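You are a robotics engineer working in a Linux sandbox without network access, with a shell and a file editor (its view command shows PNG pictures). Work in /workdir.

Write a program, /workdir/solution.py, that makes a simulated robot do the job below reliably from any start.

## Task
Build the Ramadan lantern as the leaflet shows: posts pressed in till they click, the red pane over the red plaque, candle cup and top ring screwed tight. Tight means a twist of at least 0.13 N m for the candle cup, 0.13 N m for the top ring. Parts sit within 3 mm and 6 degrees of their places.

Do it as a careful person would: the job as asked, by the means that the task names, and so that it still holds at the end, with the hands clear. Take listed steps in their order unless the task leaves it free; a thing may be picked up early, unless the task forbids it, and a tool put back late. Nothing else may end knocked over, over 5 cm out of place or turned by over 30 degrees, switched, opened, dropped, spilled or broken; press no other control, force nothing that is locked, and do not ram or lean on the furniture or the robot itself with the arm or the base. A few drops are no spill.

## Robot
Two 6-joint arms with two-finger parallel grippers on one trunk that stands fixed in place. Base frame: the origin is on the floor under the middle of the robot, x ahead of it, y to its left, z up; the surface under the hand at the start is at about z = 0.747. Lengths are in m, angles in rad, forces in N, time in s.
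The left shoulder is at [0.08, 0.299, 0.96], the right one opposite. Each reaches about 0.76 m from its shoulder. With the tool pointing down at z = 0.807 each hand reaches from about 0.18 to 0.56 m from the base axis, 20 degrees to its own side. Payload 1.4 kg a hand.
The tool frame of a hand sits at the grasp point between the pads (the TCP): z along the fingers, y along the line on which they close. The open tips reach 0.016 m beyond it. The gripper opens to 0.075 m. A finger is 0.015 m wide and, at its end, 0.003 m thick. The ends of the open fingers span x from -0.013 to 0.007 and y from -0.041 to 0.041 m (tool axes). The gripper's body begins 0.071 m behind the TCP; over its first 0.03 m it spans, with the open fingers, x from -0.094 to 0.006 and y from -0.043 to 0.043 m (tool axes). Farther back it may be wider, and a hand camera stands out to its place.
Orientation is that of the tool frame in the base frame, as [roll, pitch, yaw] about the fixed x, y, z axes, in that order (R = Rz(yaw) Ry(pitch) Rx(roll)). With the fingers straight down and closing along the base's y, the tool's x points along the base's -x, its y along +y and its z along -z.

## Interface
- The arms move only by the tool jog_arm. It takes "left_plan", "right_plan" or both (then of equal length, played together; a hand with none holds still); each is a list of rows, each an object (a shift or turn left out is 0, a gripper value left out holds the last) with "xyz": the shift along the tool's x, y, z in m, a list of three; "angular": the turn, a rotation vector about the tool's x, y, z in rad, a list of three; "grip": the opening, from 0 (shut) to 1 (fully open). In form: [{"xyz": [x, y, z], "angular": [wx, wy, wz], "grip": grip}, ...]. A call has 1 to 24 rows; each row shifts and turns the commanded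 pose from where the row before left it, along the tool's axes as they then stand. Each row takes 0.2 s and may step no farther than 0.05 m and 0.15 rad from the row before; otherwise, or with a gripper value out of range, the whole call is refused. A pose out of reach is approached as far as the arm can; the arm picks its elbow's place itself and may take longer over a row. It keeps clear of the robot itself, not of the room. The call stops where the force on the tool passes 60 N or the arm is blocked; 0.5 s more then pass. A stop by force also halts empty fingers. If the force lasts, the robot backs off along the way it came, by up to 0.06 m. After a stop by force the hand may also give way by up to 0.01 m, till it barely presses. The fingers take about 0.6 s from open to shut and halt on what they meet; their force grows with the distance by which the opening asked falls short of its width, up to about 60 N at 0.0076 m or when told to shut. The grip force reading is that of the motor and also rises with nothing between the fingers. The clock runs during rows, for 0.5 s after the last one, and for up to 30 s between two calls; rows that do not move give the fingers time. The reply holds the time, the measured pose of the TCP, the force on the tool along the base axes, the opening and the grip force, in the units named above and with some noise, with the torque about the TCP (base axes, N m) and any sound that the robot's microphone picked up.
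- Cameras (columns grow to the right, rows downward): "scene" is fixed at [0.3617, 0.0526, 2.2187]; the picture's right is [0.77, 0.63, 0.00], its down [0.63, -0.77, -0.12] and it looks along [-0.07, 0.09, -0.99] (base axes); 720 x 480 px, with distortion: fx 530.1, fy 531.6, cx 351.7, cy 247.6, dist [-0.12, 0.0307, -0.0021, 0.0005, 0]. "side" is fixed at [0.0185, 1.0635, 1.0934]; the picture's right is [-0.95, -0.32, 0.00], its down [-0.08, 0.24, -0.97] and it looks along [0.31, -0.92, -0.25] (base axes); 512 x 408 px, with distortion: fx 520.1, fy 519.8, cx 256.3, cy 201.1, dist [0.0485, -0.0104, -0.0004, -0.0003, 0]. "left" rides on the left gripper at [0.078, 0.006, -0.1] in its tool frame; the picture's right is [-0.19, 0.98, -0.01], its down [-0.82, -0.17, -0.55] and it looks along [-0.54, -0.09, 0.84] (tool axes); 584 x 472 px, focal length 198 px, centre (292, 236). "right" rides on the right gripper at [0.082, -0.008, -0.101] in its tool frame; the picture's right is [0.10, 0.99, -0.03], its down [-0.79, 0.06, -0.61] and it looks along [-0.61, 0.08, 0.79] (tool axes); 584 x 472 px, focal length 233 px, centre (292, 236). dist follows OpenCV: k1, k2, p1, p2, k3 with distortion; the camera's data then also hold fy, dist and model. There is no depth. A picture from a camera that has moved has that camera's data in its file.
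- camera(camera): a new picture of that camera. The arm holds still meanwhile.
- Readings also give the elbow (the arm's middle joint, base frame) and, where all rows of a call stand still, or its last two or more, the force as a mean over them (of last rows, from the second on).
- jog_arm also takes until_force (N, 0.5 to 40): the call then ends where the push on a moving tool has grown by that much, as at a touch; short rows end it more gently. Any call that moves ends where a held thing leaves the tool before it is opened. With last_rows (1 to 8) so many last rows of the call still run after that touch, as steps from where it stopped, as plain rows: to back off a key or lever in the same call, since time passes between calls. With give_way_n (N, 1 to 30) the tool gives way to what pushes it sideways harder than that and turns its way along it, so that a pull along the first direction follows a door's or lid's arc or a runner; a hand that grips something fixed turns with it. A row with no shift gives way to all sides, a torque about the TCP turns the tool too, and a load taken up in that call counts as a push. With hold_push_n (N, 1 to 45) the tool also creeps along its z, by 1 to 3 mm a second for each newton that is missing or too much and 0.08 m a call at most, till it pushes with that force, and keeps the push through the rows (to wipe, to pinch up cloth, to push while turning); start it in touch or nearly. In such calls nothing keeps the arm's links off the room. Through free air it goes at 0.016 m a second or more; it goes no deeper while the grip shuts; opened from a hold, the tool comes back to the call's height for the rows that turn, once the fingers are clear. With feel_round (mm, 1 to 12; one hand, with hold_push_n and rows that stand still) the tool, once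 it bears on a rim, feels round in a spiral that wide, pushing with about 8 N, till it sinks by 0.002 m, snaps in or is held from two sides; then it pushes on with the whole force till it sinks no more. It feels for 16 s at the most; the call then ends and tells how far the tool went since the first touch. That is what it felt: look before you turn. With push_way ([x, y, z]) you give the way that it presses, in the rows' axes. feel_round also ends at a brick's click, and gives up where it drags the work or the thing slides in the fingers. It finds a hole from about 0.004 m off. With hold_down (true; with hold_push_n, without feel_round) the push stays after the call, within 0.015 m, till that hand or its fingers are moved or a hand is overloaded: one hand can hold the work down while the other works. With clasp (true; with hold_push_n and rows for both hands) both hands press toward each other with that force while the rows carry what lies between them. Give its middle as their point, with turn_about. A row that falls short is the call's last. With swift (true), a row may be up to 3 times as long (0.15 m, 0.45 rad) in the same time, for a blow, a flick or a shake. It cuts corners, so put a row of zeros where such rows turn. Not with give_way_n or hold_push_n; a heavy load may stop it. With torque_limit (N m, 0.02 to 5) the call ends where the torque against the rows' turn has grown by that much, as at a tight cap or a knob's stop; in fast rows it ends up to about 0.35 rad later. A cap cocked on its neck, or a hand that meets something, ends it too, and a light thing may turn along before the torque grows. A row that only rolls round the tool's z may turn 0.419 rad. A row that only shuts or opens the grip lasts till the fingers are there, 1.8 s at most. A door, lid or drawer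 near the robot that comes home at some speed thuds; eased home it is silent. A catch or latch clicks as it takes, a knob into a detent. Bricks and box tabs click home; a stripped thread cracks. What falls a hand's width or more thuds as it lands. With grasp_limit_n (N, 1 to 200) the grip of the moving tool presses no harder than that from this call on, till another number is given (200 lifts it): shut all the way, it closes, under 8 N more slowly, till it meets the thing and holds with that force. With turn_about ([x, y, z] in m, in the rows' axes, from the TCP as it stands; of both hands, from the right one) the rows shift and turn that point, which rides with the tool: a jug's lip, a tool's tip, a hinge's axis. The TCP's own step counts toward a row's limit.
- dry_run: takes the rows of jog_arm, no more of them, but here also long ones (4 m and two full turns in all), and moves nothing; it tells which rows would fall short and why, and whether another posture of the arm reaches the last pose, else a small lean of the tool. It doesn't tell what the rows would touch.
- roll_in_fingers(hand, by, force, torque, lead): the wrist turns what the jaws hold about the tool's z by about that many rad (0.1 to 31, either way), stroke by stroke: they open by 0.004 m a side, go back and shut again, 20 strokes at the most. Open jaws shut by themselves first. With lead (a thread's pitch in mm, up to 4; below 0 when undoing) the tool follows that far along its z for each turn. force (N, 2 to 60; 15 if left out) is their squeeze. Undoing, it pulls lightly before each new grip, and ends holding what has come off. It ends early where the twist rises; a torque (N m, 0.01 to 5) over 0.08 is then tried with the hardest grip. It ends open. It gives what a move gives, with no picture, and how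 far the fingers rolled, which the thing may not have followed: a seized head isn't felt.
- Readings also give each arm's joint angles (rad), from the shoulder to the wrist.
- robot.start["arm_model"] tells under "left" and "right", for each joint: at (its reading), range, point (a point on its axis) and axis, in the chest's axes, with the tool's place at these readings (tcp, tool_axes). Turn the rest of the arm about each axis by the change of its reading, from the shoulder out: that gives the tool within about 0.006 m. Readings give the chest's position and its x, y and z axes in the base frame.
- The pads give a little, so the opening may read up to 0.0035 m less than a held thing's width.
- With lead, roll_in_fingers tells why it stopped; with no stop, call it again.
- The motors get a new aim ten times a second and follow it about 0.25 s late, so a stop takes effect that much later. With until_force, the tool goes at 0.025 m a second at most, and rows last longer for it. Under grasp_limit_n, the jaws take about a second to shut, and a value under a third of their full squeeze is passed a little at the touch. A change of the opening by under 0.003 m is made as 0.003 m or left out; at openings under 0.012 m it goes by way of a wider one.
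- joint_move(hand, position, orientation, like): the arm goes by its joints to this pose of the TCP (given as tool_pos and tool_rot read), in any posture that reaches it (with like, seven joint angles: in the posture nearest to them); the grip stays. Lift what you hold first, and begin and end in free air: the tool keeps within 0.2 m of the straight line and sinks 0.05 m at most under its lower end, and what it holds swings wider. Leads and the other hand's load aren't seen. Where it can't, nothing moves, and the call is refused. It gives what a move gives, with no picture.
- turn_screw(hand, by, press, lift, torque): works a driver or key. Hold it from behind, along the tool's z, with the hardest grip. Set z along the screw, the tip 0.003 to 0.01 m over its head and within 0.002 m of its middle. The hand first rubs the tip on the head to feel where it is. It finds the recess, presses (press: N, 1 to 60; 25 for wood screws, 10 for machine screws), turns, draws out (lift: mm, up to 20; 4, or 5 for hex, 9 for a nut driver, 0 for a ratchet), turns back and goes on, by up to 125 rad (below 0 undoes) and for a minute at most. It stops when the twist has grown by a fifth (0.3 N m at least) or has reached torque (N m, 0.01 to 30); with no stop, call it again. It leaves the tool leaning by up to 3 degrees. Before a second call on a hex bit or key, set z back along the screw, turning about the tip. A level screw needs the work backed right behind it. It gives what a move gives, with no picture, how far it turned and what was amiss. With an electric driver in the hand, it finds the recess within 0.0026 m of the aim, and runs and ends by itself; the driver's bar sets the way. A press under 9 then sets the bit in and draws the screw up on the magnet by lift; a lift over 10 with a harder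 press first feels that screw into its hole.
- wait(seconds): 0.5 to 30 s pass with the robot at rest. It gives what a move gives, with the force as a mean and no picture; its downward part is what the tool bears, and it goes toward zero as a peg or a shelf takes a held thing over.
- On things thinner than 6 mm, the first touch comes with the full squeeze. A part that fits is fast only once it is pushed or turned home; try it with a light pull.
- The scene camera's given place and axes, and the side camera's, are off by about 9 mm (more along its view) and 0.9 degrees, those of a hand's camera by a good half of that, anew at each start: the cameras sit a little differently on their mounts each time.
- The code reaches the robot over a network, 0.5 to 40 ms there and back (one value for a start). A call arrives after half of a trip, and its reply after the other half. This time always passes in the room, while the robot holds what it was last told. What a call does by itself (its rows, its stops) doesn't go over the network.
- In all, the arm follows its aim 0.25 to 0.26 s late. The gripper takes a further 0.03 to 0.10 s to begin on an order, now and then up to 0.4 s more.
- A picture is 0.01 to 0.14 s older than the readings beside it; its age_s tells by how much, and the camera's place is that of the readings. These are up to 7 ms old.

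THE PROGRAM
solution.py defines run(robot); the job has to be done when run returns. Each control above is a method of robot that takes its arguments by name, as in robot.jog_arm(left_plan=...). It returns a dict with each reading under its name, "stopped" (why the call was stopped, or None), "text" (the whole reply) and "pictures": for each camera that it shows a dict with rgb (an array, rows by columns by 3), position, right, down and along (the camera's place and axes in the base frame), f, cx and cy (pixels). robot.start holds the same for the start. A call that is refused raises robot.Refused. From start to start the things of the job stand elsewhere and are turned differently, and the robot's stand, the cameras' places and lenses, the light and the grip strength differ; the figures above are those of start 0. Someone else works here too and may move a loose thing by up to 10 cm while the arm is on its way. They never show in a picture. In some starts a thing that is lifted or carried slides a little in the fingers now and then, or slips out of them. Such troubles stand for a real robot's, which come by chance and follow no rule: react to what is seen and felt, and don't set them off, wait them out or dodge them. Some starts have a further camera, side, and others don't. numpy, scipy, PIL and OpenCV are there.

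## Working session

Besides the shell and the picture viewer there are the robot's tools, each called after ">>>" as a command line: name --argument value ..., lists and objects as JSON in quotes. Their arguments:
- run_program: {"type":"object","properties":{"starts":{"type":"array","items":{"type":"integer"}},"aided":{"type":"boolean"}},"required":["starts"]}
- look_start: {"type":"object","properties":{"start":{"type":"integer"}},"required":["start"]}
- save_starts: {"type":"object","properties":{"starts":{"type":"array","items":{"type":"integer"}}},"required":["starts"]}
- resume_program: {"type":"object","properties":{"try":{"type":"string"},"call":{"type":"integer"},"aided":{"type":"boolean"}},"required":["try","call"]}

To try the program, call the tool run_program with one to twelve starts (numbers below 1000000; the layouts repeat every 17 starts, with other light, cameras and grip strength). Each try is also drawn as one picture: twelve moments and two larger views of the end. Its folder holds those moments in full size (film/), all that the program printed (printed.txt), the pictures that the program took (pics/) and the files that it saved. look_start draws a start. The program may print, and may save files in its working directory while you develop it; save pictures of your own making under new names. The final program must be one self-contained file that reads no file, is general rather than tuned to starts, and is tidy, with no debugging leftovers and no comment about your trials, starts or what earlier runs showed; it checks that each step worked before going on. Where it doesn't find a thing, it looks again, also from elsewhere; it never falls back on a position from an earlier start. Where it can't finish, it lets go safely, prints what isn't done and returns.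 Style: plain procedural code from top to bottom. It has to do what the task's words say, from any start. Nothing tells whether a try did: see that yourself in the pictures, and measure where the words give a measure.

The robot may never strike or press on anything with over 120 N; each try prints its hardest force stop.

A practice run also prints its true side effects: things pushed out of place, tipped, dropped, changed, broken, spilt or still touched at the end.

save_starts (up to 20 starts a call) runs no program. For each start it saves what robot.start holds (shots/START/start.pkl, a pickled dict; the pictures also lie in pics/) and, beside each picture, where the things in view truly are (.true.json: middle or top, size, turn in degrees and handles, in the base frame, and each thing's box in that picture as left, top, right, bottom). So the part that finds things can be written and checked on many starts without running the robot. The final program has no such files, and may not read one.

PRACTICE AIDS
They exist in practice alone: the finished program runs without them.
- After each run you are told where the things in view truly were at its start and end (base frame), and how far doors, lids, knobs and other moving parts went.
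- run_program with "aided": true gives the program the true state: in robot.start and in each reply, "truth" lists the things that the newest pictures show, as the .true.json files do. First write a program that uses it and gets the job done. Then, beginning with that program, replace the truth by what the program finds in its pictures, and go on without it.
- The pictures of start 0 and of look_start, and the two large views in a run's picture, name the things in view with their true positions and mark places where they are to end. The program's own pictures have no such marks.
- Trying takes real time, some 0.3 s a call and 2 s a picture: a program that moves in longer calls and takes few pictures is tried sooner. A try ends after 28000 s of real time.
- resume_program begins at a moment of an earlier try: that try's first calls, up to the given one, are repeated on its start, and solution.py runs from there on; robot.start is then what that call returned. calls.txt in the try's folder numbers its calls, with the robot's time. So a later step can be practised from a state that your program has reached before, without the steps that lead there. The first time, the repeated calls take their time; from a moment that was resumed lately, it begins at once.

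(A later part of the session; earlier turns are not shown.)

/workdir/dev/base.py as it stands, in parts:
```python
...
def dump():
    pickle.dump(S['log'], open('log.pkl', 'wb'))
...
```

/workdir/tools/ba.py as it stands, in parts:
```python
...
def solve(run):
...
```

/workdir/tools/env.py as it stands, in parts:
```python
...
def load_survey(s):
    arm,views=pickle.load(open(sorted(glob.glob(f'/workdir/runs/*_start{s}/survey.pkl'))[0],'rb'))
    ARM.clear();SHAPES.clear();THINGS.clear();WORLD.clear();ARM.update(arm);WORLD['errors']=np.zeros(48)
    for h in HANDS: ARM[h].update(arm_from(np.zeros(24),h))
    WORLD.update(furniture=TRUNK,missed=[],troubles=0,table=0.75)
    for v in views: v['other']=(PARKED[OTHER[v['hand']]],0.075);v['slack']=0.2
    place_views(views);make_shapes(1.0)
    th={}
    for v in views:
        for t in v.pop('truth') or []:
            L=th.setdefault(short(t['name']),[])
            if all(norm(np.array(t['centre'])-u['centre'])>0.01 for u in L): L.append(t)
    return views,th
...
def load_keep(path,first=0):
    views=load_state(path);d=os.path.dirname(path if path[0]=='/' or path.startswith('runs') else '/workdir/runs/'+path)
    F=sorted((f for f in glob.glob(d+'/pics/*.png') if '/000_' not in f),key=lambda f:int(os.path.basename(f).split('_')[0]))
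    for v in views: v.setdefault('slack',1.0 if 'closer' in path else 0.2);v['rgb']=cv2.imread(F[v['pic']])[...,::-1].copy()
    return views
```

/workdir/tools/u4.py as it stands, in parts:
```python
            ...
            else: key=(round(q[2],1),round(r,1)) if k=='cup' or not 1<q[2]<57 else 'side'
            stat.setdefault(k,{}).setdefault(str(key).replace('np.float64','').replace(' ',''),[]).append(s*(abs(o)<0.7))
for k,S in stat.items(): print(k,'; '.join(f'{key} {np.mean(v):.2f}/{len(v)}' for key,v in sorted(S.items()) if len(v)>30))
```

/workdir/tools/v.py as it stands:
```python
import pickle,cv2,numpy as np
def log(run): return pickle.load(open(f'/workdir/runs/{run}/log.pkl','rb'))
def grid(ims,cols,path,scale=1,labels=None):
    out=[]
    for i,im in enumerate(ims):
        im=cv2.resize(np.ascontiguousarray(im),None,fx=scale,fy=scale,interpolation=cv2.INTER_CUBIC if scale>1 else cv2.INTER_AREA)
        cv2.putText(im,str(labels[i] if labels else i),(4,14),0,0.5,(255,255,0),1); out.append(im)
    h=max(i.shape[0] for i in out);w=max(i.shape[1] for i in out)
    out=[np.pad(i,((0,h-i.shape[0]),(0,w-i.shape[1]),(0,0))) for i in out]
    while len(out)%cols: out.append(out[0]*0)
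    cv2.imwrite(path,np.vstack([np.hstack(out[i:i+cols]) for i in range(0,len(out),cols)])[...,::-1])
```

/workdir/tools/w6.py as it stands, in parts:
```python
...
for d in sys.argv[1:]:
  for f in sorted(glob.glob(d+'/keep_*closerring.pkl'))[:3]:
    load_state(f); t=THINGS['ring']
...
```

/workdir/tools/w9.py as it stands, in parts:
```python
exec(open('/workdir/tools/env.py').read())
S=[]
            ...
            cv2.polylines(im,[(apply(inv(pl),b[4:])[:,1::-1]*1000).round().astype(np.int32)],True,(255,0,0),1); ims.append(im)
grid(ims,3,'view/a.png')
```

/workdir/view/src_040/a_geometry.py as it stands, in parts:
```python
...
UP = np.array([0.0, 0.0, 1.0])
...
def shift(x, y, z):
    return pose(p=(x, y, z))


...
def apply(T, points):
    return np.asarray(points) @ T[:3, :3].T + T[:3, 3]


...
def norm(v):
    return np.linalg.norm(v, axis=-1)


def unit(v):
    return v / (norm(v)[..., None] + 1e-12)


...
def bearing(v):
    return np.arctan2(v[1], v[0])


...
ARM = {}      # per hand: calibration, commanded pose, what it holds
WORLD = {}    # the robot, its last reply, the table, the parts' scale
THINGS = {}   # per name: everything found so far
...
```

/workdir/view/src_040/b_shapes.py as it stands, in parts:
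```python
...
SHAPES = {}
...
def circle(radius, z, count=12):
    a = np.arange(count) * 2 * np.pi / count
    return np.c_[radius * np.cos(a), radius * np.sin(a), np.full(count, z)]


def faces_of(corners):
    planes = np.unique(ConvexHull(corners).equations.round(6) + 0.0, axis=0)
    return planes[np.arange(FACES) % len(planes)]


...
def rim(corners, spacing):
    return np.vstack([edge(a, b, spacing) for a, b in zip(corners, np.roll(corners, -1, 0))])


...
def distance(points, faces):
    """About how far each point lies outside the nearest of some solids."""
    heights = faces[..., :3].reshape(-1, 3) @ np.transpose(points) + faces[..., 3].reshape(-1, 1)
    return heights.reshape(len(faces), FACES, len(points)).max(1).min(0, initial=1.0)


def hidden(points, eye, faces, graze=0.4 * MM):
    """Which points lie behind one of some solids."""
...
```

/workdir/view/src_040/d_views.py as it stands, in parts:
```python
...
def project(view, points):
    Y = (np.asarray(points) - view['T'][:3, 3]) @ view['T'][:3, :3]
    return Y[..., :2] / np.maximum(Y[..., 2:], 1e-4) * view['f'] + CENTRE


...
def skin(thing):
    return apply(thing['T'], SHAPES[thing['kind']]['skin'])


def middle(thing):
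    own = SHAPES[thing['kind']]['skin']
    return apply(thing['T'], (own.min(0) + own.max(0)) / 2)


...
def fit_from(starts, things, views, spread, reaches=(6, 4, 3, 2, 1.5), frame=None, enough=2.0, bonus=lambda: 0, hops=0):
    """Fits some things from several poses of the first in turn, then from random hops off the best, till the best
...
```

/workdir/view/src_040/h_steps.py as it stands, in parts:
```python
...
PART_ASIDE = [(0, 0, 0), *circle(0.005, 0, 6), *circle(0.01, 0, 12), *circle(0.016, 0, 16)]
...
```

```bash
cd /workdir && cat > tools/w10.py <<'E'
exec(open('/workdir/tools/env.py').read())
from itertools import combinations
def top_of(F):
    F=np.unique(F,axis=0); S=F[np.abs(F[:,2])<0.5]; U=F[F[:,2]>0.5][0]
    C=np.array([np.linalg.solve(np.array([a[:3],b[:3],U[:3]]),[-a[3],-b[3],-U[3]]) for a,b in combinations(S,2) if abs(a[:3]@b[:3])<0.5])
    return C[np.argsort([bearing(c-C.mean(0)) for c in C])]
def solid_of(C):
    h=C[:,2].mean()-WORLD['table']
    ends=np.array([p for a,b in zip(C,np.roll(C,-1,0)) for p in (a+0.14*h*unit(b-a), b-0.14*h*unit(b-a))])
    return np.vstack([ends, ends+0.8*h*(C.mean(0)-ends)-h*UP])
ims=[]
for pat in sys.argv[1:]:
  for f in sorted(glob.glob('runs/'+pat+'*closerring.pkl'))[:3]:
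    views=load_keep(f); t=THINGS['ring']; out=[]; B=[]
    if len(WORLD['furniture'])<7: continue
    for n in (4,5,6):
        corners=solid_of(top_of(WORLD['furniture'][n])); WORLD['furniture'][n]=faces_of(corners); p=middle(t)
        marks=np.vstack([rim(corners[:8]-p,0.006)]+[rim(corners[8:]-p,0.012)]*(n==6)); near=marks[norm(marks[:,:2])<0.11]
        if norm(marks[:,:2]).min()>0.05: continue
        SHAPES['edge%d'%n]={'faces':faces_of(corners-p)[None]+[0,0,0,0.002],'skin':np.zeros((1,3)),'edges':near}
        b={'name':'edge','kind':'edge%d'%n,'T':shift(*p)}; WORLD['furniture'][n]=faces_of(corners-UP)
        s=fit_from([shift(*a)@b['T'] for a in PART_ASIDE[:19 if n==6 else 7]],[b],views,(4,4,4 if n==6 else 1,0.3,0.3,1.5),(5,4,3,2))
        corners=apply(b['T'],corners-p); WORLD['furniture'][n]=faces_of(corners); B.append(corners)
        out.append((n,round(s,2),((b['T'][:3,3]-p)*1000).round(),round(1000*distance(skin(t),WORLD['furniture'][n:n+1]).min())))
    print(f[5:-15],*out,flush=True)
    pickle.dump((0,ARM,WORLD,THINGS,None),open('view/ring_'+f[5:-15].replace('/keep','')+'.pkl','wb'))
    for v in views:
        im=v['rgb'].copy()
        for c in B:
            P=np.vstack([rim(c[:8],0.005),rim(c[8:],0.01)])[:,:3]; P=P[((P-v['T'][:3,3])@v['T'][:3,2]>0.02)&~hidden(P,v['T'][:3,3],WORLD['furniture'][4:])]
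            for p in project(v,P): cv2.circle(im,tuple(np.clip(p,-999,999).round().astype(int)),1,(255,0,0),-1)
        a=np.clip(project(v,middle(t)).astype(int)-125,0,[334,222]); ims.append(im[a[1]:a[1]+250,a[0]:a[0]+250][::-1,::-1])
grid(ims,6,'view/a.png')
E
python3 tools/w10.py 040_start110/ 036_start59/ '0*_start42/' 036_start51/ 037_start65/ 037_start68/| sed 's/np.float64//g;s/array//g'
```

```text
040_start110/keep_0933 (4, (0.88), ([ 1.,  5., -2.]), 0) (6, (0.74), ([ 2.,  5., -2.]), 7)
040_start110/keep_0957 (4, (0.92), ([ 0.,  4., -2.]), 1) (6, (0.68), ([-10.,   5.,   1.]), 10)
040_start110/keep_0977 (4, (0.9), ([ 2.,  4., -2.]), 14) (6, (0.57), ([-8., 17., -2.]), 1)
036_start59/keep_0873 (4, (0.86), ([-1., -0.,  2.]), 2) (6, (0.68), ([-1.,  5.,  1.]), 15)
035_start42/keep_0838 (4, (0.9), ([-1., -1.,  1.]), 3) (6, (0.75), ([-3., -3.,  1.]), 8)
036_start51/keep_0881 (4, (0.83), ([-2.,  0.,  3.]), 3) (6, (0.6), ([ 1., -0.,  4.]), 21)
037_start65/keep_0836 (4, (0.86), ([ 2.,  3., -1.]), 1) (6, (0.69), ([-1.,  4.,  1.]), 29)
037_start68/keep_0803 (4, (0.5), ([-3.,  1.,  1.]), 5) (6, (0.66), ([-11.,  -6.,   5.]), 13)
```

View /workdir/view/a.png

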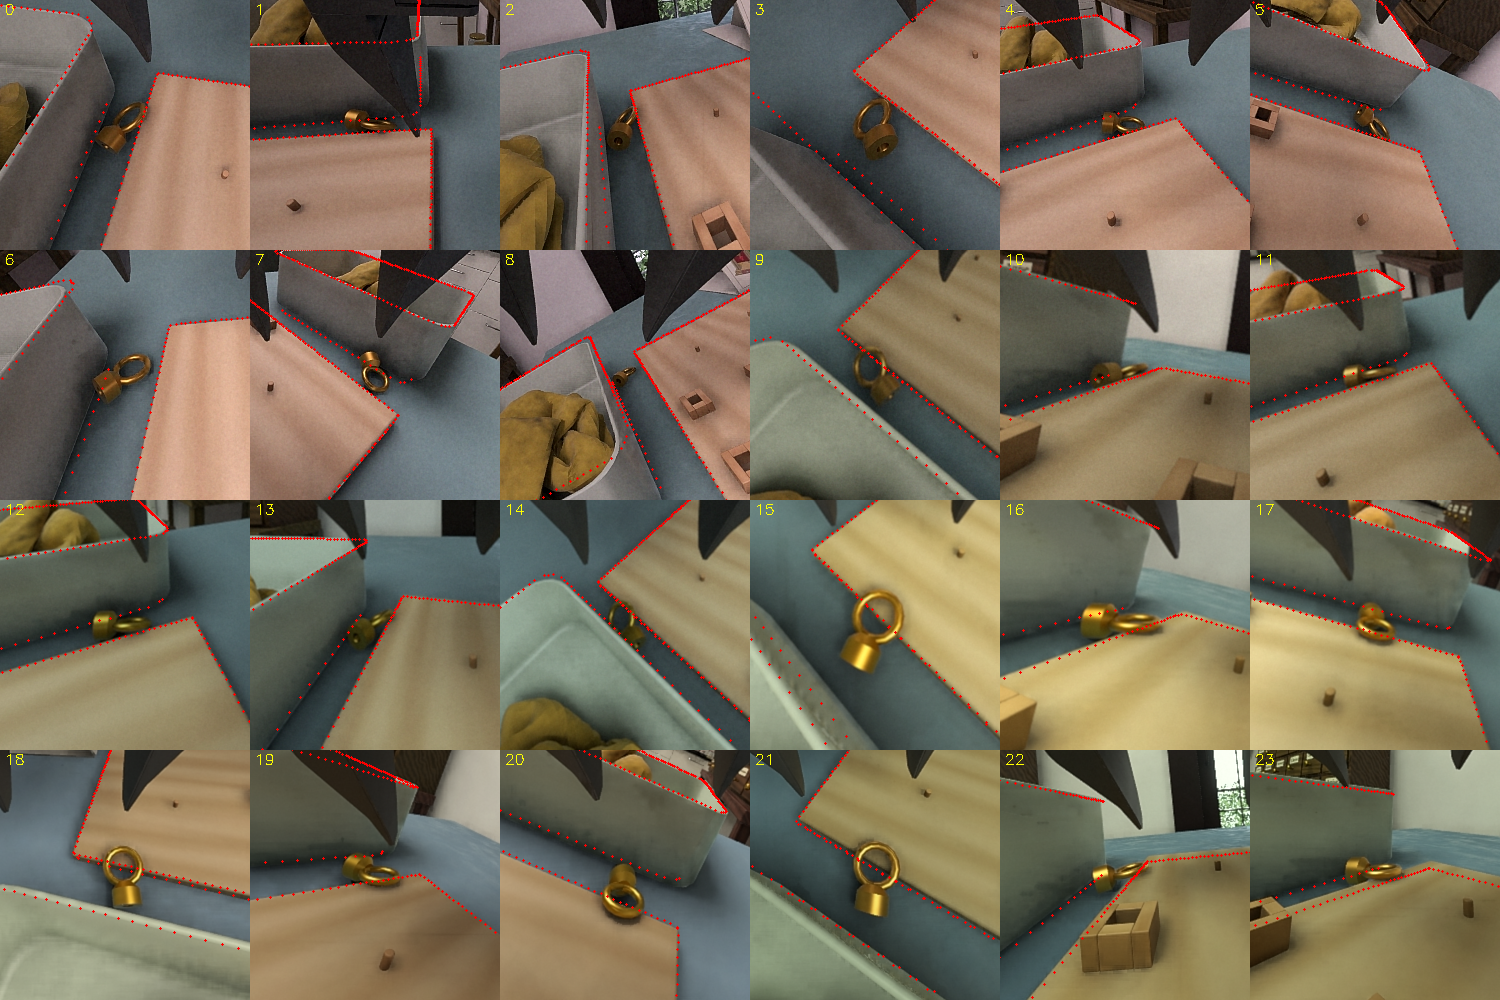

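```bash
cd /workdir && wc -l src/*.py && cat src/f_planning.py
```

```text
   188 src/a_geometry.py
   185 src/b_shapes.py
   121 src/c_calibration.py
   165 src/d_views.py
   416 src/e_finding.py
   385 src/f_planning.py
   207 src/g_motion.py
   601 src/h_steps.py
  2268 total


# ---------------------------------------------------------------- keeping clear

TRUNK = np.array([faces_of(block(-0.3, 0.16, -0.44, 0.44, 0.6, 0.86)), faces_of(block(-0.1, 0, -0.04, 0.04, 0.8, 1.6))]
                 + [faces_of(np.vstack([circle(0.055, -0.1), circle(0.055, 0.09)]) + FOOT[hand]) for hand in HANDS])
BALL = unit(np.vstack([np.eye(3), -np.eye(3), block(-1, 1, -1, 1, -1, 1)]))
LINK_RADIUS = 0.042
ARM_MARGIN = np.repeat([0.008, 0.025], [9, 11])[:, None, None] * [0, 0, 0, 1]
OPEN = 0.075
TUCKED = [np.array([0, -0.1, 1.45, 1.3, 0, 0]), np.array([0, -0.6, 1.7, 1.2, 0, 0]), np.array([0, 0.1, 1.0, 1.1, 0, 0])]
PARKED = {'left': TUCKED[0] + [0.9, 0, 0, 0, 0, 0], 'right': TUCKED[0] - [0.7, 0, 0, 0, 0, 0]}


def links(hand, q):
    """Points along an arm: the upper arm, the cranked forearm, the wrist and the motor that stands out from it."""
    (_, shoulder, elbow, knuckle, wrist, _), axes, _ = skeleton(q + ARM[hand]['offset'])
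    crank = elbow + 0.06 * unit(np.cross(knuckle - elbow, axes[2]))
    points = [np.linspace(shoulder, elbow, 5), np.linspace(crank, knuckle, 5)[1:], wrist, wrist + 0.062 * axes[4]]
    return apply(ARM[hand]['base'], FOOT[hand] + np.vstack(points))


def arm_solids(hand, q, width):
    balls = [np.c_[BALL, -BALL @ centre - LINK_RADIUS] for centre in links(hand, q)]
    return np.vstack([placed(gripper(hand, width)['faces'], true_pose(hand, q, ARM[hand])), balls])


def obstacles(things, arms=()):
    """What to keep clear of: the furniture, some things and, with room to spare, some arms' solids."""
    return {'faces': np.vstack([WORLD['furniture'], solids_of(things)] + [faces - ARM_MARGIN for faces in arms]),
            'skin': np.vstack([np.zeros((0, 3))] + [skin(thing) for thing in things])}


def gap_to(room, points, faces):
    """The gap between a body, given by its skin and its solids, and the obstacles or the table."""
    centre = points.mean(0)
    reach = norm(points - centre).max() + 0.04
    near_faces = room['faces'][(room['faces'] @ np.r_[centre, 1]).max(1) < reach]
    near_skin = room['skin'][norm(room['skin'] - centre) < reach]
    return min(distance(points, near_faces).min(), distance(near_skin, faces).min(initial=0.04),
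               points[:, 2].min() - WORLD['table'])


def clearance(hand, q, width, room, load=None, slack=0.0):
    """The smallest gap round an arm and its load. The fingertips count as farther off by the slack."""
    T, shape = true_pose(hand, q, ARM[hand]), gripper(hand, width)
    faces = placed(shape['faces'], T)
    gaps = [gap_to(room, apply(T, shape['fingers']), faces[[0, 2]]) + slack,
            gap_to(room, apply(T, shape['body']), np.delete(faces, [0, 2], 0)),
            distance(links(hand, q)[4:], room['faces']).min() - LINK_RADIUS,
            distance(apply(forward(hand, q), np.vstack(shape['solids'])), TRUNK).min()]
    if load:
        carried = {'kind': load['kind'], 'T': T @ load['hold']}
        gaps.append(gap_to(room, skin(carried), solids_of([carried])))
    return min(gaps)


def effort(a, b):
    """About how far a hand travels between two postures, its turn counted in."""
    return norm((b - a) * [0.45, 0.45, 0.4, 0.3, 0.25, 0.15])


def escapes(hand, q):
    """A posture itself, and those with the tool drawn up from it, or back."""
    T, found = true_pose(hand, q, ARM[hand]), [q]
    for way in (UP, -T[:3, 2]):
        reached = (joints_for(hand, shift(*far * way) @ T) for far in (0.12, 0.08, 0.04))
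        found += [escape for escape in reached if escape is not None][:1]
    return found


def route(hand, start, goal, width, room, load, detours):
    """Postures that lead from one to another with nothing in the way, or None. The gap round the arm has to widen
    with the distance from the ends, quickly if it can."""
    gap = cache(lambda *q: clearance(hand, np.array(q), width, room, load))

    def clear(a, b, widening):
        for q in np.linspace(a, b, int(effort(a, b) / 0.02) + 2):
            if gap(*q) < min(0.028, *(gap(*end) - 0.002 + widening(effort(q, end)) for end in (start, goal))):
                return False
        return b[2] > FOREARM_BEND + 0.2

    def lifted(q, tucked, share):
        return q + share * (tucked - q) * [0, 1, 1, 1, 1, 0]

    rng, shares = np.random.default_rng(WORLD['troubles']), (0, 0.25, 0.55, 1)
    ways = [[start, first, lifted(first, tucked, a), lifted(last, tucked, b), last, goal]
            for first, last, tucked, a, b in product(escapes(hand, start), escapes(hand, goal), TUCKED, shares, shares)]
    ways.sort(key=lambda way: effort(np.array(way[:-1]), way[1:]).sum())
    for _ in range(detours):
        tucked = TUCKED[rng.integers(len(TUCKED))]
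        asides = [lifted(q, tucked, rng.uniform(0, 0.6)) + rng.normal(0, 0.2, 6) for q in (start, goal)]
        first, last = np.clip(asides, Q_LOW + 0.1, Q_HIGH - 0.1)
        ways.append([start, first, lifted(first, tucked, 1), lifted(last, tucked, 1), last, goal])
    for widening, way in product([lambda far: 0.1 * far, lambda far: 0.1 * far ** 2 - 0.002], ways):
        if all(clear(a, b, widening) for a, b in zip(way, way[1:])):
            return way[1:]
    return None


# ---------------------------------------------------------------- choosing grasps and viewpoints

# Per kind, in mm: the heights at which the pads may take it, the handiest first, each with its width there.
GRIPS = {'cup': [(23, 32), (6, 18)],
         'candle': [(35, 22), (49, 22), (25, 22), (12, 22)],
         'post': [(90, 16), (106, 16), (65, 16), (42, 16), (20, 16)],
         'pane': [(87, 3), (100, 3), (60, 3), (30, 3), (7, 3)],
         'roof': [(61, 42)],
         'ring': [(6, 22), (LOOP_MIDDLE, 2 * WIRE)]}
DEPTH = {'cup': STUD, 'candle': CUP_TOP - CUP_FLOOR, 'post': PEG, 'pane': PANE_TOP + 1, 'roof': SKIRT, 'ring': STUD}
SCREWED, LONG = ('cup', 'ring'), ('candle', 'post', 'pane')
PAD, APPROACH, STROKE_OPENING, FIRST_TURN = 0.009, 0.035, 0.052, 0.4
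HAND_OVER = 3.0   # what it costs to pass a part to the other hand
TILTS = np.radians([15, 0, 25, 35, -15, -30, 45, 52, 60, 67, 75, -45, -60, -70, -80, 82, 90, -90, 104])


def grasp(point, heading, tilt):
    """The tool's pose with the middle of its pads at a point."""
    return pose(pointing(heading, tilt), point) @ shift(0, 0, -PAD)


def grasps(thing, batch):
    """Options for taking a thing. After the first batch the jaws may lie off a flat thing's middle, stand askew
    to it, open less or lie lower."""
    kind, mm = thing['kind'], WORLD['mm']
    if batch:
        ways = np.random.default_rng(batch).uniform([0, -1.5, -10, -1.2, 0.008, -len(GRIPS[kind])],
                                                    [2 * np.pi, 2.4, 30, 1.2, 0.015, len(GRIPS[kind])], (4000, 6))
        ways[:, 3] -= np.clip(ways[:, 3], -0.4, 0.4)
        ways = np.maximum(ways, [0, -9, 0, -9, 0, 0])
    else:
        count = SYMMETRY[kind] if kind in ('post', 'pane') else 24
        ways = product(bearing(thing['T'][2]) + np.arange(count) * 2 * np.pi / count, TILTS, [0], [0],
                       [0.012 if kind == 'pane' else 0.016], range(1 + (kind in LONG)))
    for heading, tilt, back, skew, spare, site in ways:
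        height, width = GRIPS[kind][int(site)]
        shallow = (back / 6 * (width > 10) + 2 * (thing['T'][2, 2] < 0.7)) * MM
        flat = width < 10 or kind == 'post'
        back = 0 if width > 10 else back if kind == 'pane' else LOOP - 3
        skew *= flat * (1 if kind == 'ring' else 0.6)
        heading -= wrap(heading, 2 * np.pi / SYMMETRY[kind]) if flat else 0
        point = rz(heading) @ [-back * np.sign(tilt), 0, height + min(0.15 * back, 2)] * mm
        G = grasp(point, heading, tilt) @ shift(0, 0, -min(shallow, 0.005))
        oddness = 3 * abs(skew) + 0.01 * back + 60 * (0.016 - spare + shallow) + 0.7 * int(site)
        yield {'cost': 0.5 * (tilt - 0.25) ** 2 + oddness, 'at': about(point, rz(skew)) @ G, 'hold': inv(G),
               'width': width * mm, 'opening': width * mm + spare + (0.011 if kind == 'post' else 0.025) * abs(skew)}


def end_grasps():
    """Options for taking the ring by its two ends, to get it out of a narrow place."""
    length = (LOOP_MIDDLE + LOOP + WIRE) * WORLD['mm']
    for heading, side, shallow in product(np.arange(48) * np.pi / 24, (-QUARTER, QUARTER), (0, 0.002)):
        G = pose(rz(heading) @ rx(side), length / 2 * UP) @ grasp(shallow * UP, 0, 0)
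        yield {'cost': 2 + 60 * shallow, 'at': G, 'hold': inv(G), 'width': length, 'opening': length + 0.014}


def fits(kind, hand, option):
    """Whether the hand touches a part with its pads alone."""
    shape, held = gripper(hand, option['width'] + 0.004), {'kind': kind, 'T': option['hold']}
    return (distance(shape['skin'], solids_of([held])).min() > 0 and distance(skin(held), shape['faces']).min() > 0
            and distance(skin(held), shape['faces'][4:]).min() > 0.005)


def strain(q):
    """How near a posture is to the joints' limits and to a straight elbow."""
    return np.square(np.maximum(1 - np.r_[q - Q_LOW, Q_HIGH - q, (q[2] - FOREARM_BEND - 0.2) / 2] / 0.25, 0)).sum()


def cost_of(hand, T, heights, width=None, room=None, slack=0.004, least=0.006):
    """What it costs to hold the tool at some heights over a pose: endless where it can't, more where it is tight."""
    postures = []
    for height in heights:
        postures.append(joints_for(hand, raised(T, height)))
        if postures[-1] is None:
            return np.inf
    gap = min(clearance(hand, q, width, room, slack=slack) for q in postures) if room else 1
    tightness = np.interp(gap / MM, [-6, 6, 9, 12, 18], [22, 2, 1.1, 0.5, 0])
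    return np.inf if gap < least else max(map(strain, postures)) + tightness


def pick_options(thing, batches=8):
    """The grasps that can be reached from above with about level jaws, cheapest first. Those like one that has
    missed cost more. Batch after batch is tried, with less and less room asked for, till a cheap one is found."""
    room, slack, options = obstacles(all_but(thing)), 0.004 if thing['T'][2, 2] > 0.7 else 0.01, []
    for batch in range(batches):
        if any(option['cost'] < batch for option in options):
            break
        for option in [*grasps(thing, batch), *(end_grasps() if thing['kind'] == 'ring' and batch == 1 else ())]:
            T = thing['T'] @ option['at']
            for hand in HANDS if abs(T[2, 1]) < 0.2 + 0.05 * batch and T[2, 2] < -0.1 else ():
                cost = cost_of(hand, T, (0, APPROACH), option['opening'], room, slack, 0.002 * min(1, 5 - batch))
                cost += option['cost'] + 8 * T[2, 1] ** 2
                cost += sum(2 * np.exp(-np.square((T - missed) * [2, 2, 2, 120]).sum()) for missed in WORLD['missed'])
                coming = {'hold': inv(raised(T, 0.015)) @ thing['T'], 'width': option['opening'] - 0.006}
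                if cost < np.inf and fits(thing['kind'], hand, option) and fits(thing['kind'], hand, coming):
                    options.append({**option, 'cost': cost, 'hand': hand})
    return sorted(options, key=lambda option: option['cost'])


def like_turns(kind):
    """In how many ways, turned about its axis, a part is tried in its seat."""
    return SYMMETRY[kind] if kind in ('post', 'pane', 'roof') else 24


def place_option(kind, hand, hold, seats, room=None):
    """The cheapest of a held part's like poses in some seats: cost and pose. The far seats come first, and poses
    in which the hand doesn't hide the part from the other arm."""
    count, best = like_turns(kind), (np.inf, None)
    heights, width = (0.003 * (kind in SCREWED), DEPTH[kind] * WORLD['mm'] + 0.02), GRIPS[kind][0][1] * WORLD['mm']
    stages, slack = ((0, width), (-FIRST_TURN * (kind in SCREWED), width + 0.01)), 0.004 if kind == 'pane' else 0.008
    for T in [seat @ pose(rz(2 * np.pi * k / count)) for seat in seats for k in range(count) if abs(hold[1, 2]) < 0.7]:
        q, place = joints_for(hand, T @ inv(hold)), T[:3, 3]
        hiding = unit(apply(T @ inv(hold), WRIST) - place) @ unit(foot(OTHER[hand]) - place)
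        cost = np.inf if q is None else 0.1 * q[5] ** 2 + 0.06 / norm(place - foot(hand)) + 0.4 * max(hiding - 0.5, 0)
        if cost < np.inf and cost + strain(q) < best[0]:
            cost += max(cost_of(hand, T @ pose(rz(turn)) @ inv(hold), heights, opening, room, slack)
                        for turn, opening in stages)
            best = min(best, (cost, T), key=lambda pair: pair[0])
    return best


def transfer(kind, options, seats, room=None):
    """The cheapest of some grasps for taking a part and putting it into a seat: cost and grasp."""
    best = (np.inf, None)
    for option in options:
        if option['cost'] + 0.1 < best[0]:
            cost = option['cost'] + min(HAND_OVER, place_option(kind, option['hand'], option['hold'], seats, room)[0])
            best = min(best, (cost, option), key=lambda pair: pair[0])
    return best


def foot(hand):
    return apply(ARM[hand]['base'], FOOT[hand])


def showing_poses(hand, room):
    """Free poses of a tool over the bench that the other hand can get at too, the easiest first."""
    found, rng = [], np.random.default_rng(WORLD['troubles'])
    ways = rng.uniform([0.3, 0.06, 0.1, -1.3, -0.3, -2], [1.1, 0.3, 0.3, 1.3, 2, 2], (5000, 6))
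    for *spot, heading, tilt, roll in ways:
        point = apply(bench()[0], spot)
        far = max(norm(point - foot(side)) for side in HANDS)
        if far < 0.62 and len(found) < 300 and distance([point], room['faces'])[0] > 0.08:
            T = pose(pointing(bearing(point - foot(hand)) + heading, tilt, roll), point)
            cost = max(cost_of(hand, T @ shift(0, 0, -back), (0,), OPEN, room) for back in (0, APPROACH))
            found += [(cost + 2 * far + spot[2], T)] if cost < 0.7 else []
    return [T for _, T in sorted(found, key=lambda pair: pair[0])]


def meetings(kind, giver, held, wanted, poses, room):
    """Those of some grasps with which the other hand can take a held part over, each with a pose for the giver."""
    taker, own = OTHER[giver], placed(gripper(giver, held['width'] + 0.012)['faces'], inv(held['hold']))
    for option in wanted:
        apart = distance(apply(option['at'], gripper(taker, option['opening'])['skin']), own).min() > 0.006
        coming = [held['hold'] @ option['at'] @ shift(0, 0, -back) for back in (0, APPROACH)]
        for T in poses[giver] if apart else ():
            postures = [joints_for(taker, T @ at, 0.12) for at in coming]
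            if all(q is not None for q in postures):
                giving = joints_for(giver, T)
                faces = np.vstack([room['faces'], arm_solids(giver, giving, held['width']) - ARM_MARGIN])
                if (min(clearance(taker, q, option['opening'], {**room, 'faces': faces}) for q in postures) > 0
                        and clearance(giver, giving, held['width'], room, {**held, 'kind': kind}) > 0.02):
                    yield {**option, 'hand': taker}, T
                    break


def hand_over_option(thing, giver, seats, forced):
    """How the other hand may take a load over: to put it in itself, or else to give it back in one of several better
    grasps, or else, if forced, in any way."""
    kind, taker, room, upright = thing['kind'], OTHER[giver], obstacles(all_but(thing)), {**thing, 'T': np.eye(4)}
    ways = [{**way, 'at': inv(way['hold']), 'opening': way['width'] + 0.02}
            for way in [*grasps(upright, 0), *islice(grasps(upright, 1), 400)]]
    ways = sorted((way for way in ways if fits(kind, taker, way)), key=lambda way: way['cost'])
    poses = {hand: showing_poses(hand, room) for hand in HANDS}
    good = {hand: [way for way in ways[:200] if place_option(kind, hand, way['hold'], seats, room)[0] < 2]
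            for hand in HANDS}
    for found in meetings(kind, giver, thing, good[taker], poses, room):
        return found
    best = (-1 if forced else 0, None)
    for found in meetings(kind, giver, thing, ways, poses, room):
        returns = len(list(islice(meetings(kind, taker, found[0], good[giver], poses, room), 5)))
        best = max(best, (returns, found), key=lambda pair: pair[0])
        if returns == min(5, len(good[giver])):
            break
    note('   returns', best[0])  # DEV
    return best[1]


def resting_option(thing, hand, seats=()):
    """The best way to set a load down on free table, to be taken anew for some seats: cost and tool pose."""
    kind, held, room, found = thing['kind'], thing['T'], obstacles(all_but(thing)), [(np.inf, None)]
    rng = np.random.default_rng(WORLD['troubles'])
    ways = rng.uniform([0.35, 0.08, 0, 0, 0], [0.85, 0.38, 2 * np.pi, 2 * np.pi, len(RESTS[kind])], (9000, 5))
    for x, y, heading, spin, rest in ways:
        R = rz(heading) @ RESTS[kind][int(rest)] @ rz(spin - wrap(spin, 2 * np.pi / like_turns(kind)))
        thing['T'] = bench()[0] @ shift(x, y, 0) @ resting(kind, R)
        T = raised(thing['T'] @ inv(thing['hold']), 0.003 * (R[2, 2] < 0.7))
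        if abs(T[2, 1]) < 0.2 and distance(skin(thing), room['faces']).min() > 0.015:
            cost = cost_of(hand, T, (0, APPROACH), thing['width'] + 0.012, room, 0.01)
            cost += 2 * abs(R[2, 0]) * (kind == 'ring')
            if cost < np.inf:
                found.append((cost / 4 + (transfer(kind, pick_options(thing, 1), seats, room)[0] if seats else 0), T))
                if min(cost for cost, _ in found) < 1.5 + len(found) / 30:
                    break
    thing['T'] = held
    return min(found, key=lambda pair: pair[0])


def stroke_option(hand, point, room=None):
    """The best clockwise stroke about the upright through a point: worth, tilt, first and last heading."""
    best = (0, 0, 0, 0)
    for tilt in (0.25, 0.45, 0, 0.65, 0.85, -0.25):
        first, headings = None, bearing(point - foot(hand)) + np.linspace(1.8, -1.8, 19)
        for heading in headings if best[0] < 3.4 - abs(tilt - 0.25) else ():
            if cost_of(hand, grasp(point, heading, tilt), (0.006,), STROKE_OPENING, room) < 2:
                first = heading if first is None else first
                best = max(best, (first - heading - abs(tilt - 0.25), tilt, first, heading))
            else:
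                first = None
    return best


def seat_of(name, number=0):
    """Where a part belongs, in the plinth's frame; a post in the socket with the given number."""
    mm, kind = WORLD['mm'], kind_of(name)
    if kind == 'post':
        return pose(p=square(SOCKET, PLINTH_TOP - PEG)[number] * mm)
    if kind == 'pane':
        return pose(rz((2, 3, 1, 0)[WORLD['panes'].index(name)] * QUARTER)) @ shift(0, -SOCKET * mm, PLINTH_TOP * mm)
    roof = POST_TOP - PEG - SKIRT
    return shift(0, 0, (PLINTH_TOP + {'cup': 0, 'candle': CUP_FLOOR, 'roof': roof, 'ring': roof + DOME_TOP}[kind]) * mm)


def seats_for(name):
    """The seats that are still free for a part."""
    seats = [seat_of(name, number) for number in range(4 if name in POSTS else 1)]
    taken = [inv(THINGS['plinth']['T']) @ thing['T'] for thing in WORLD['built'] if thing['kind'] == 'post']
    return [seat for seat in seats if all(norm((seat - T)[:3, 3]) > 0.02 for T in taken)]


def building_spot():
    """A free pose for the plinth, turned clockwise from where it is, at which the hands can do all the rest."""
    plinth, spots, best = THINGS['plinth'], [], (np.inf, None)
    room = obstacles(all_but(plinth, THINGS['cup']))
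    names = [name for name in (*PANE_COLOURS, 'post 1', 'roof', 'candle') if name in THINGS]
    options = {name: pick_options(THINGS[name]) for name in names}
    options = {name: found[:8] + found[8::len(found) // 8 + 1] for name, found in options.items() if found}
    for x, y in product(np.arange(-0.3, 0.31, 0.02), np.arange(-0.285, -0.08, 0.02)):
        spot = np.r_[apply(THINGS['leaflet']['T'], [x, y, 0])[:2], plinth['T'][2, 3]]
        way = np.linspace(plinth['T'][:3, 3], spot, 4)[1:, None] + circle(0.094, 0.008, 24) * WORLD['mm'] / MM
        tight = max(0, 0.012 - distance(way.reshape(-1, 3), room['faces']).min())
        crowded = max(0, 0.16 - distance([spot + 0.08 * UP], room['faces'])[0])
        far = {hand: norm((spot - foot(hand))[:2]) for hand in HANDS}
        stretch = sum(max(0, far[found[0]['hand']] - 0.42) ** 2 for found in options.values())
        cost = 200 * tight + 15 * crowded + 300 * (min(far.values()) - 0.35) ** 2 + 30 * stretch
        spots.append((cost + 3 * norm(spot - plinth['T'][:3, 3]), *spot))
    for cost, *spot in sorted(spots)[:8]:
        loop = spot + seat_of('ring')[:3, 3] + LOOP_MIDDLE * WORLD['mm'] * UP
        cost += (3.6 - max(stroke_option(hand, loop)[0] for hand in HANDS)) ** 2 / 2
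        for turn in np.arange(8) * np.pi / 12 if cost < best[0] else ():
            T = pose(rz(-turn) @ plinth['T'][:3, :3], spot)
            costs = [transfer(kind_of(name), found, [T @ seat_of(name)])[0] - found[0]['cost']
                     for name, found in options.items()]
            best = min(best, (cost + 0.1 * turn + sum(costs), T, costs), key=lambda pair: pair[0])
    note('spot', best[0], np.array(best[2]))  # DEV
    return best[1]


def viewpoints(hand, points, others, other_arm, floor):
    """Postures from which a hand's camera sees some points: worth, posture and the direction of its view."""
    arm, target, room, found = ARM[hand], points.mean(0), obstacles(THINGS.values(), [other_arm]), []
    rng, corners = np.random.default_rng(WORLD['troubles']), np.vstack(gripper(hand, OPEN)['solids'])
    ways = rng.uniform([-1.4, -0.2, -2.2, -0.6, -0.6], [1.4, 1.4, 2.2, 0.6, 0.1], (1200, 5))
    for n, (heading, tilt, roll, *aside) in enumerate(ways):
        R, sight, away = pointing(bearing(target - foot(hand)) + heading, tilt, roll), unit(np.r_[aside, 1]), 0.15
        while away < 0.45 and (n < 240 or sum(worth for worth, *_ in found) < 60):
            T = pose(R, target) @ shift(*-apply(arm['mount'], sight * away))
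            q = joints_for(hand, T, 0.1)
            gap = 0 if q is None else min(clearance(hand, q, OPEN, room), apply(T, corners)[:, 2].min() - floor + 0.015)
            if gap > 0.03:
                view = {'hand': hand, 'T': T @ arm['mount'], 'f': arm['f'], 'width': OPEN, 'hands': other_arm}
                found.append((share_seen(view, points, others) ** 2 / away, q, view['T'][:3, :3] @ sight))
                break
            away += 0.06 - 1.5 * gap
    return found
```

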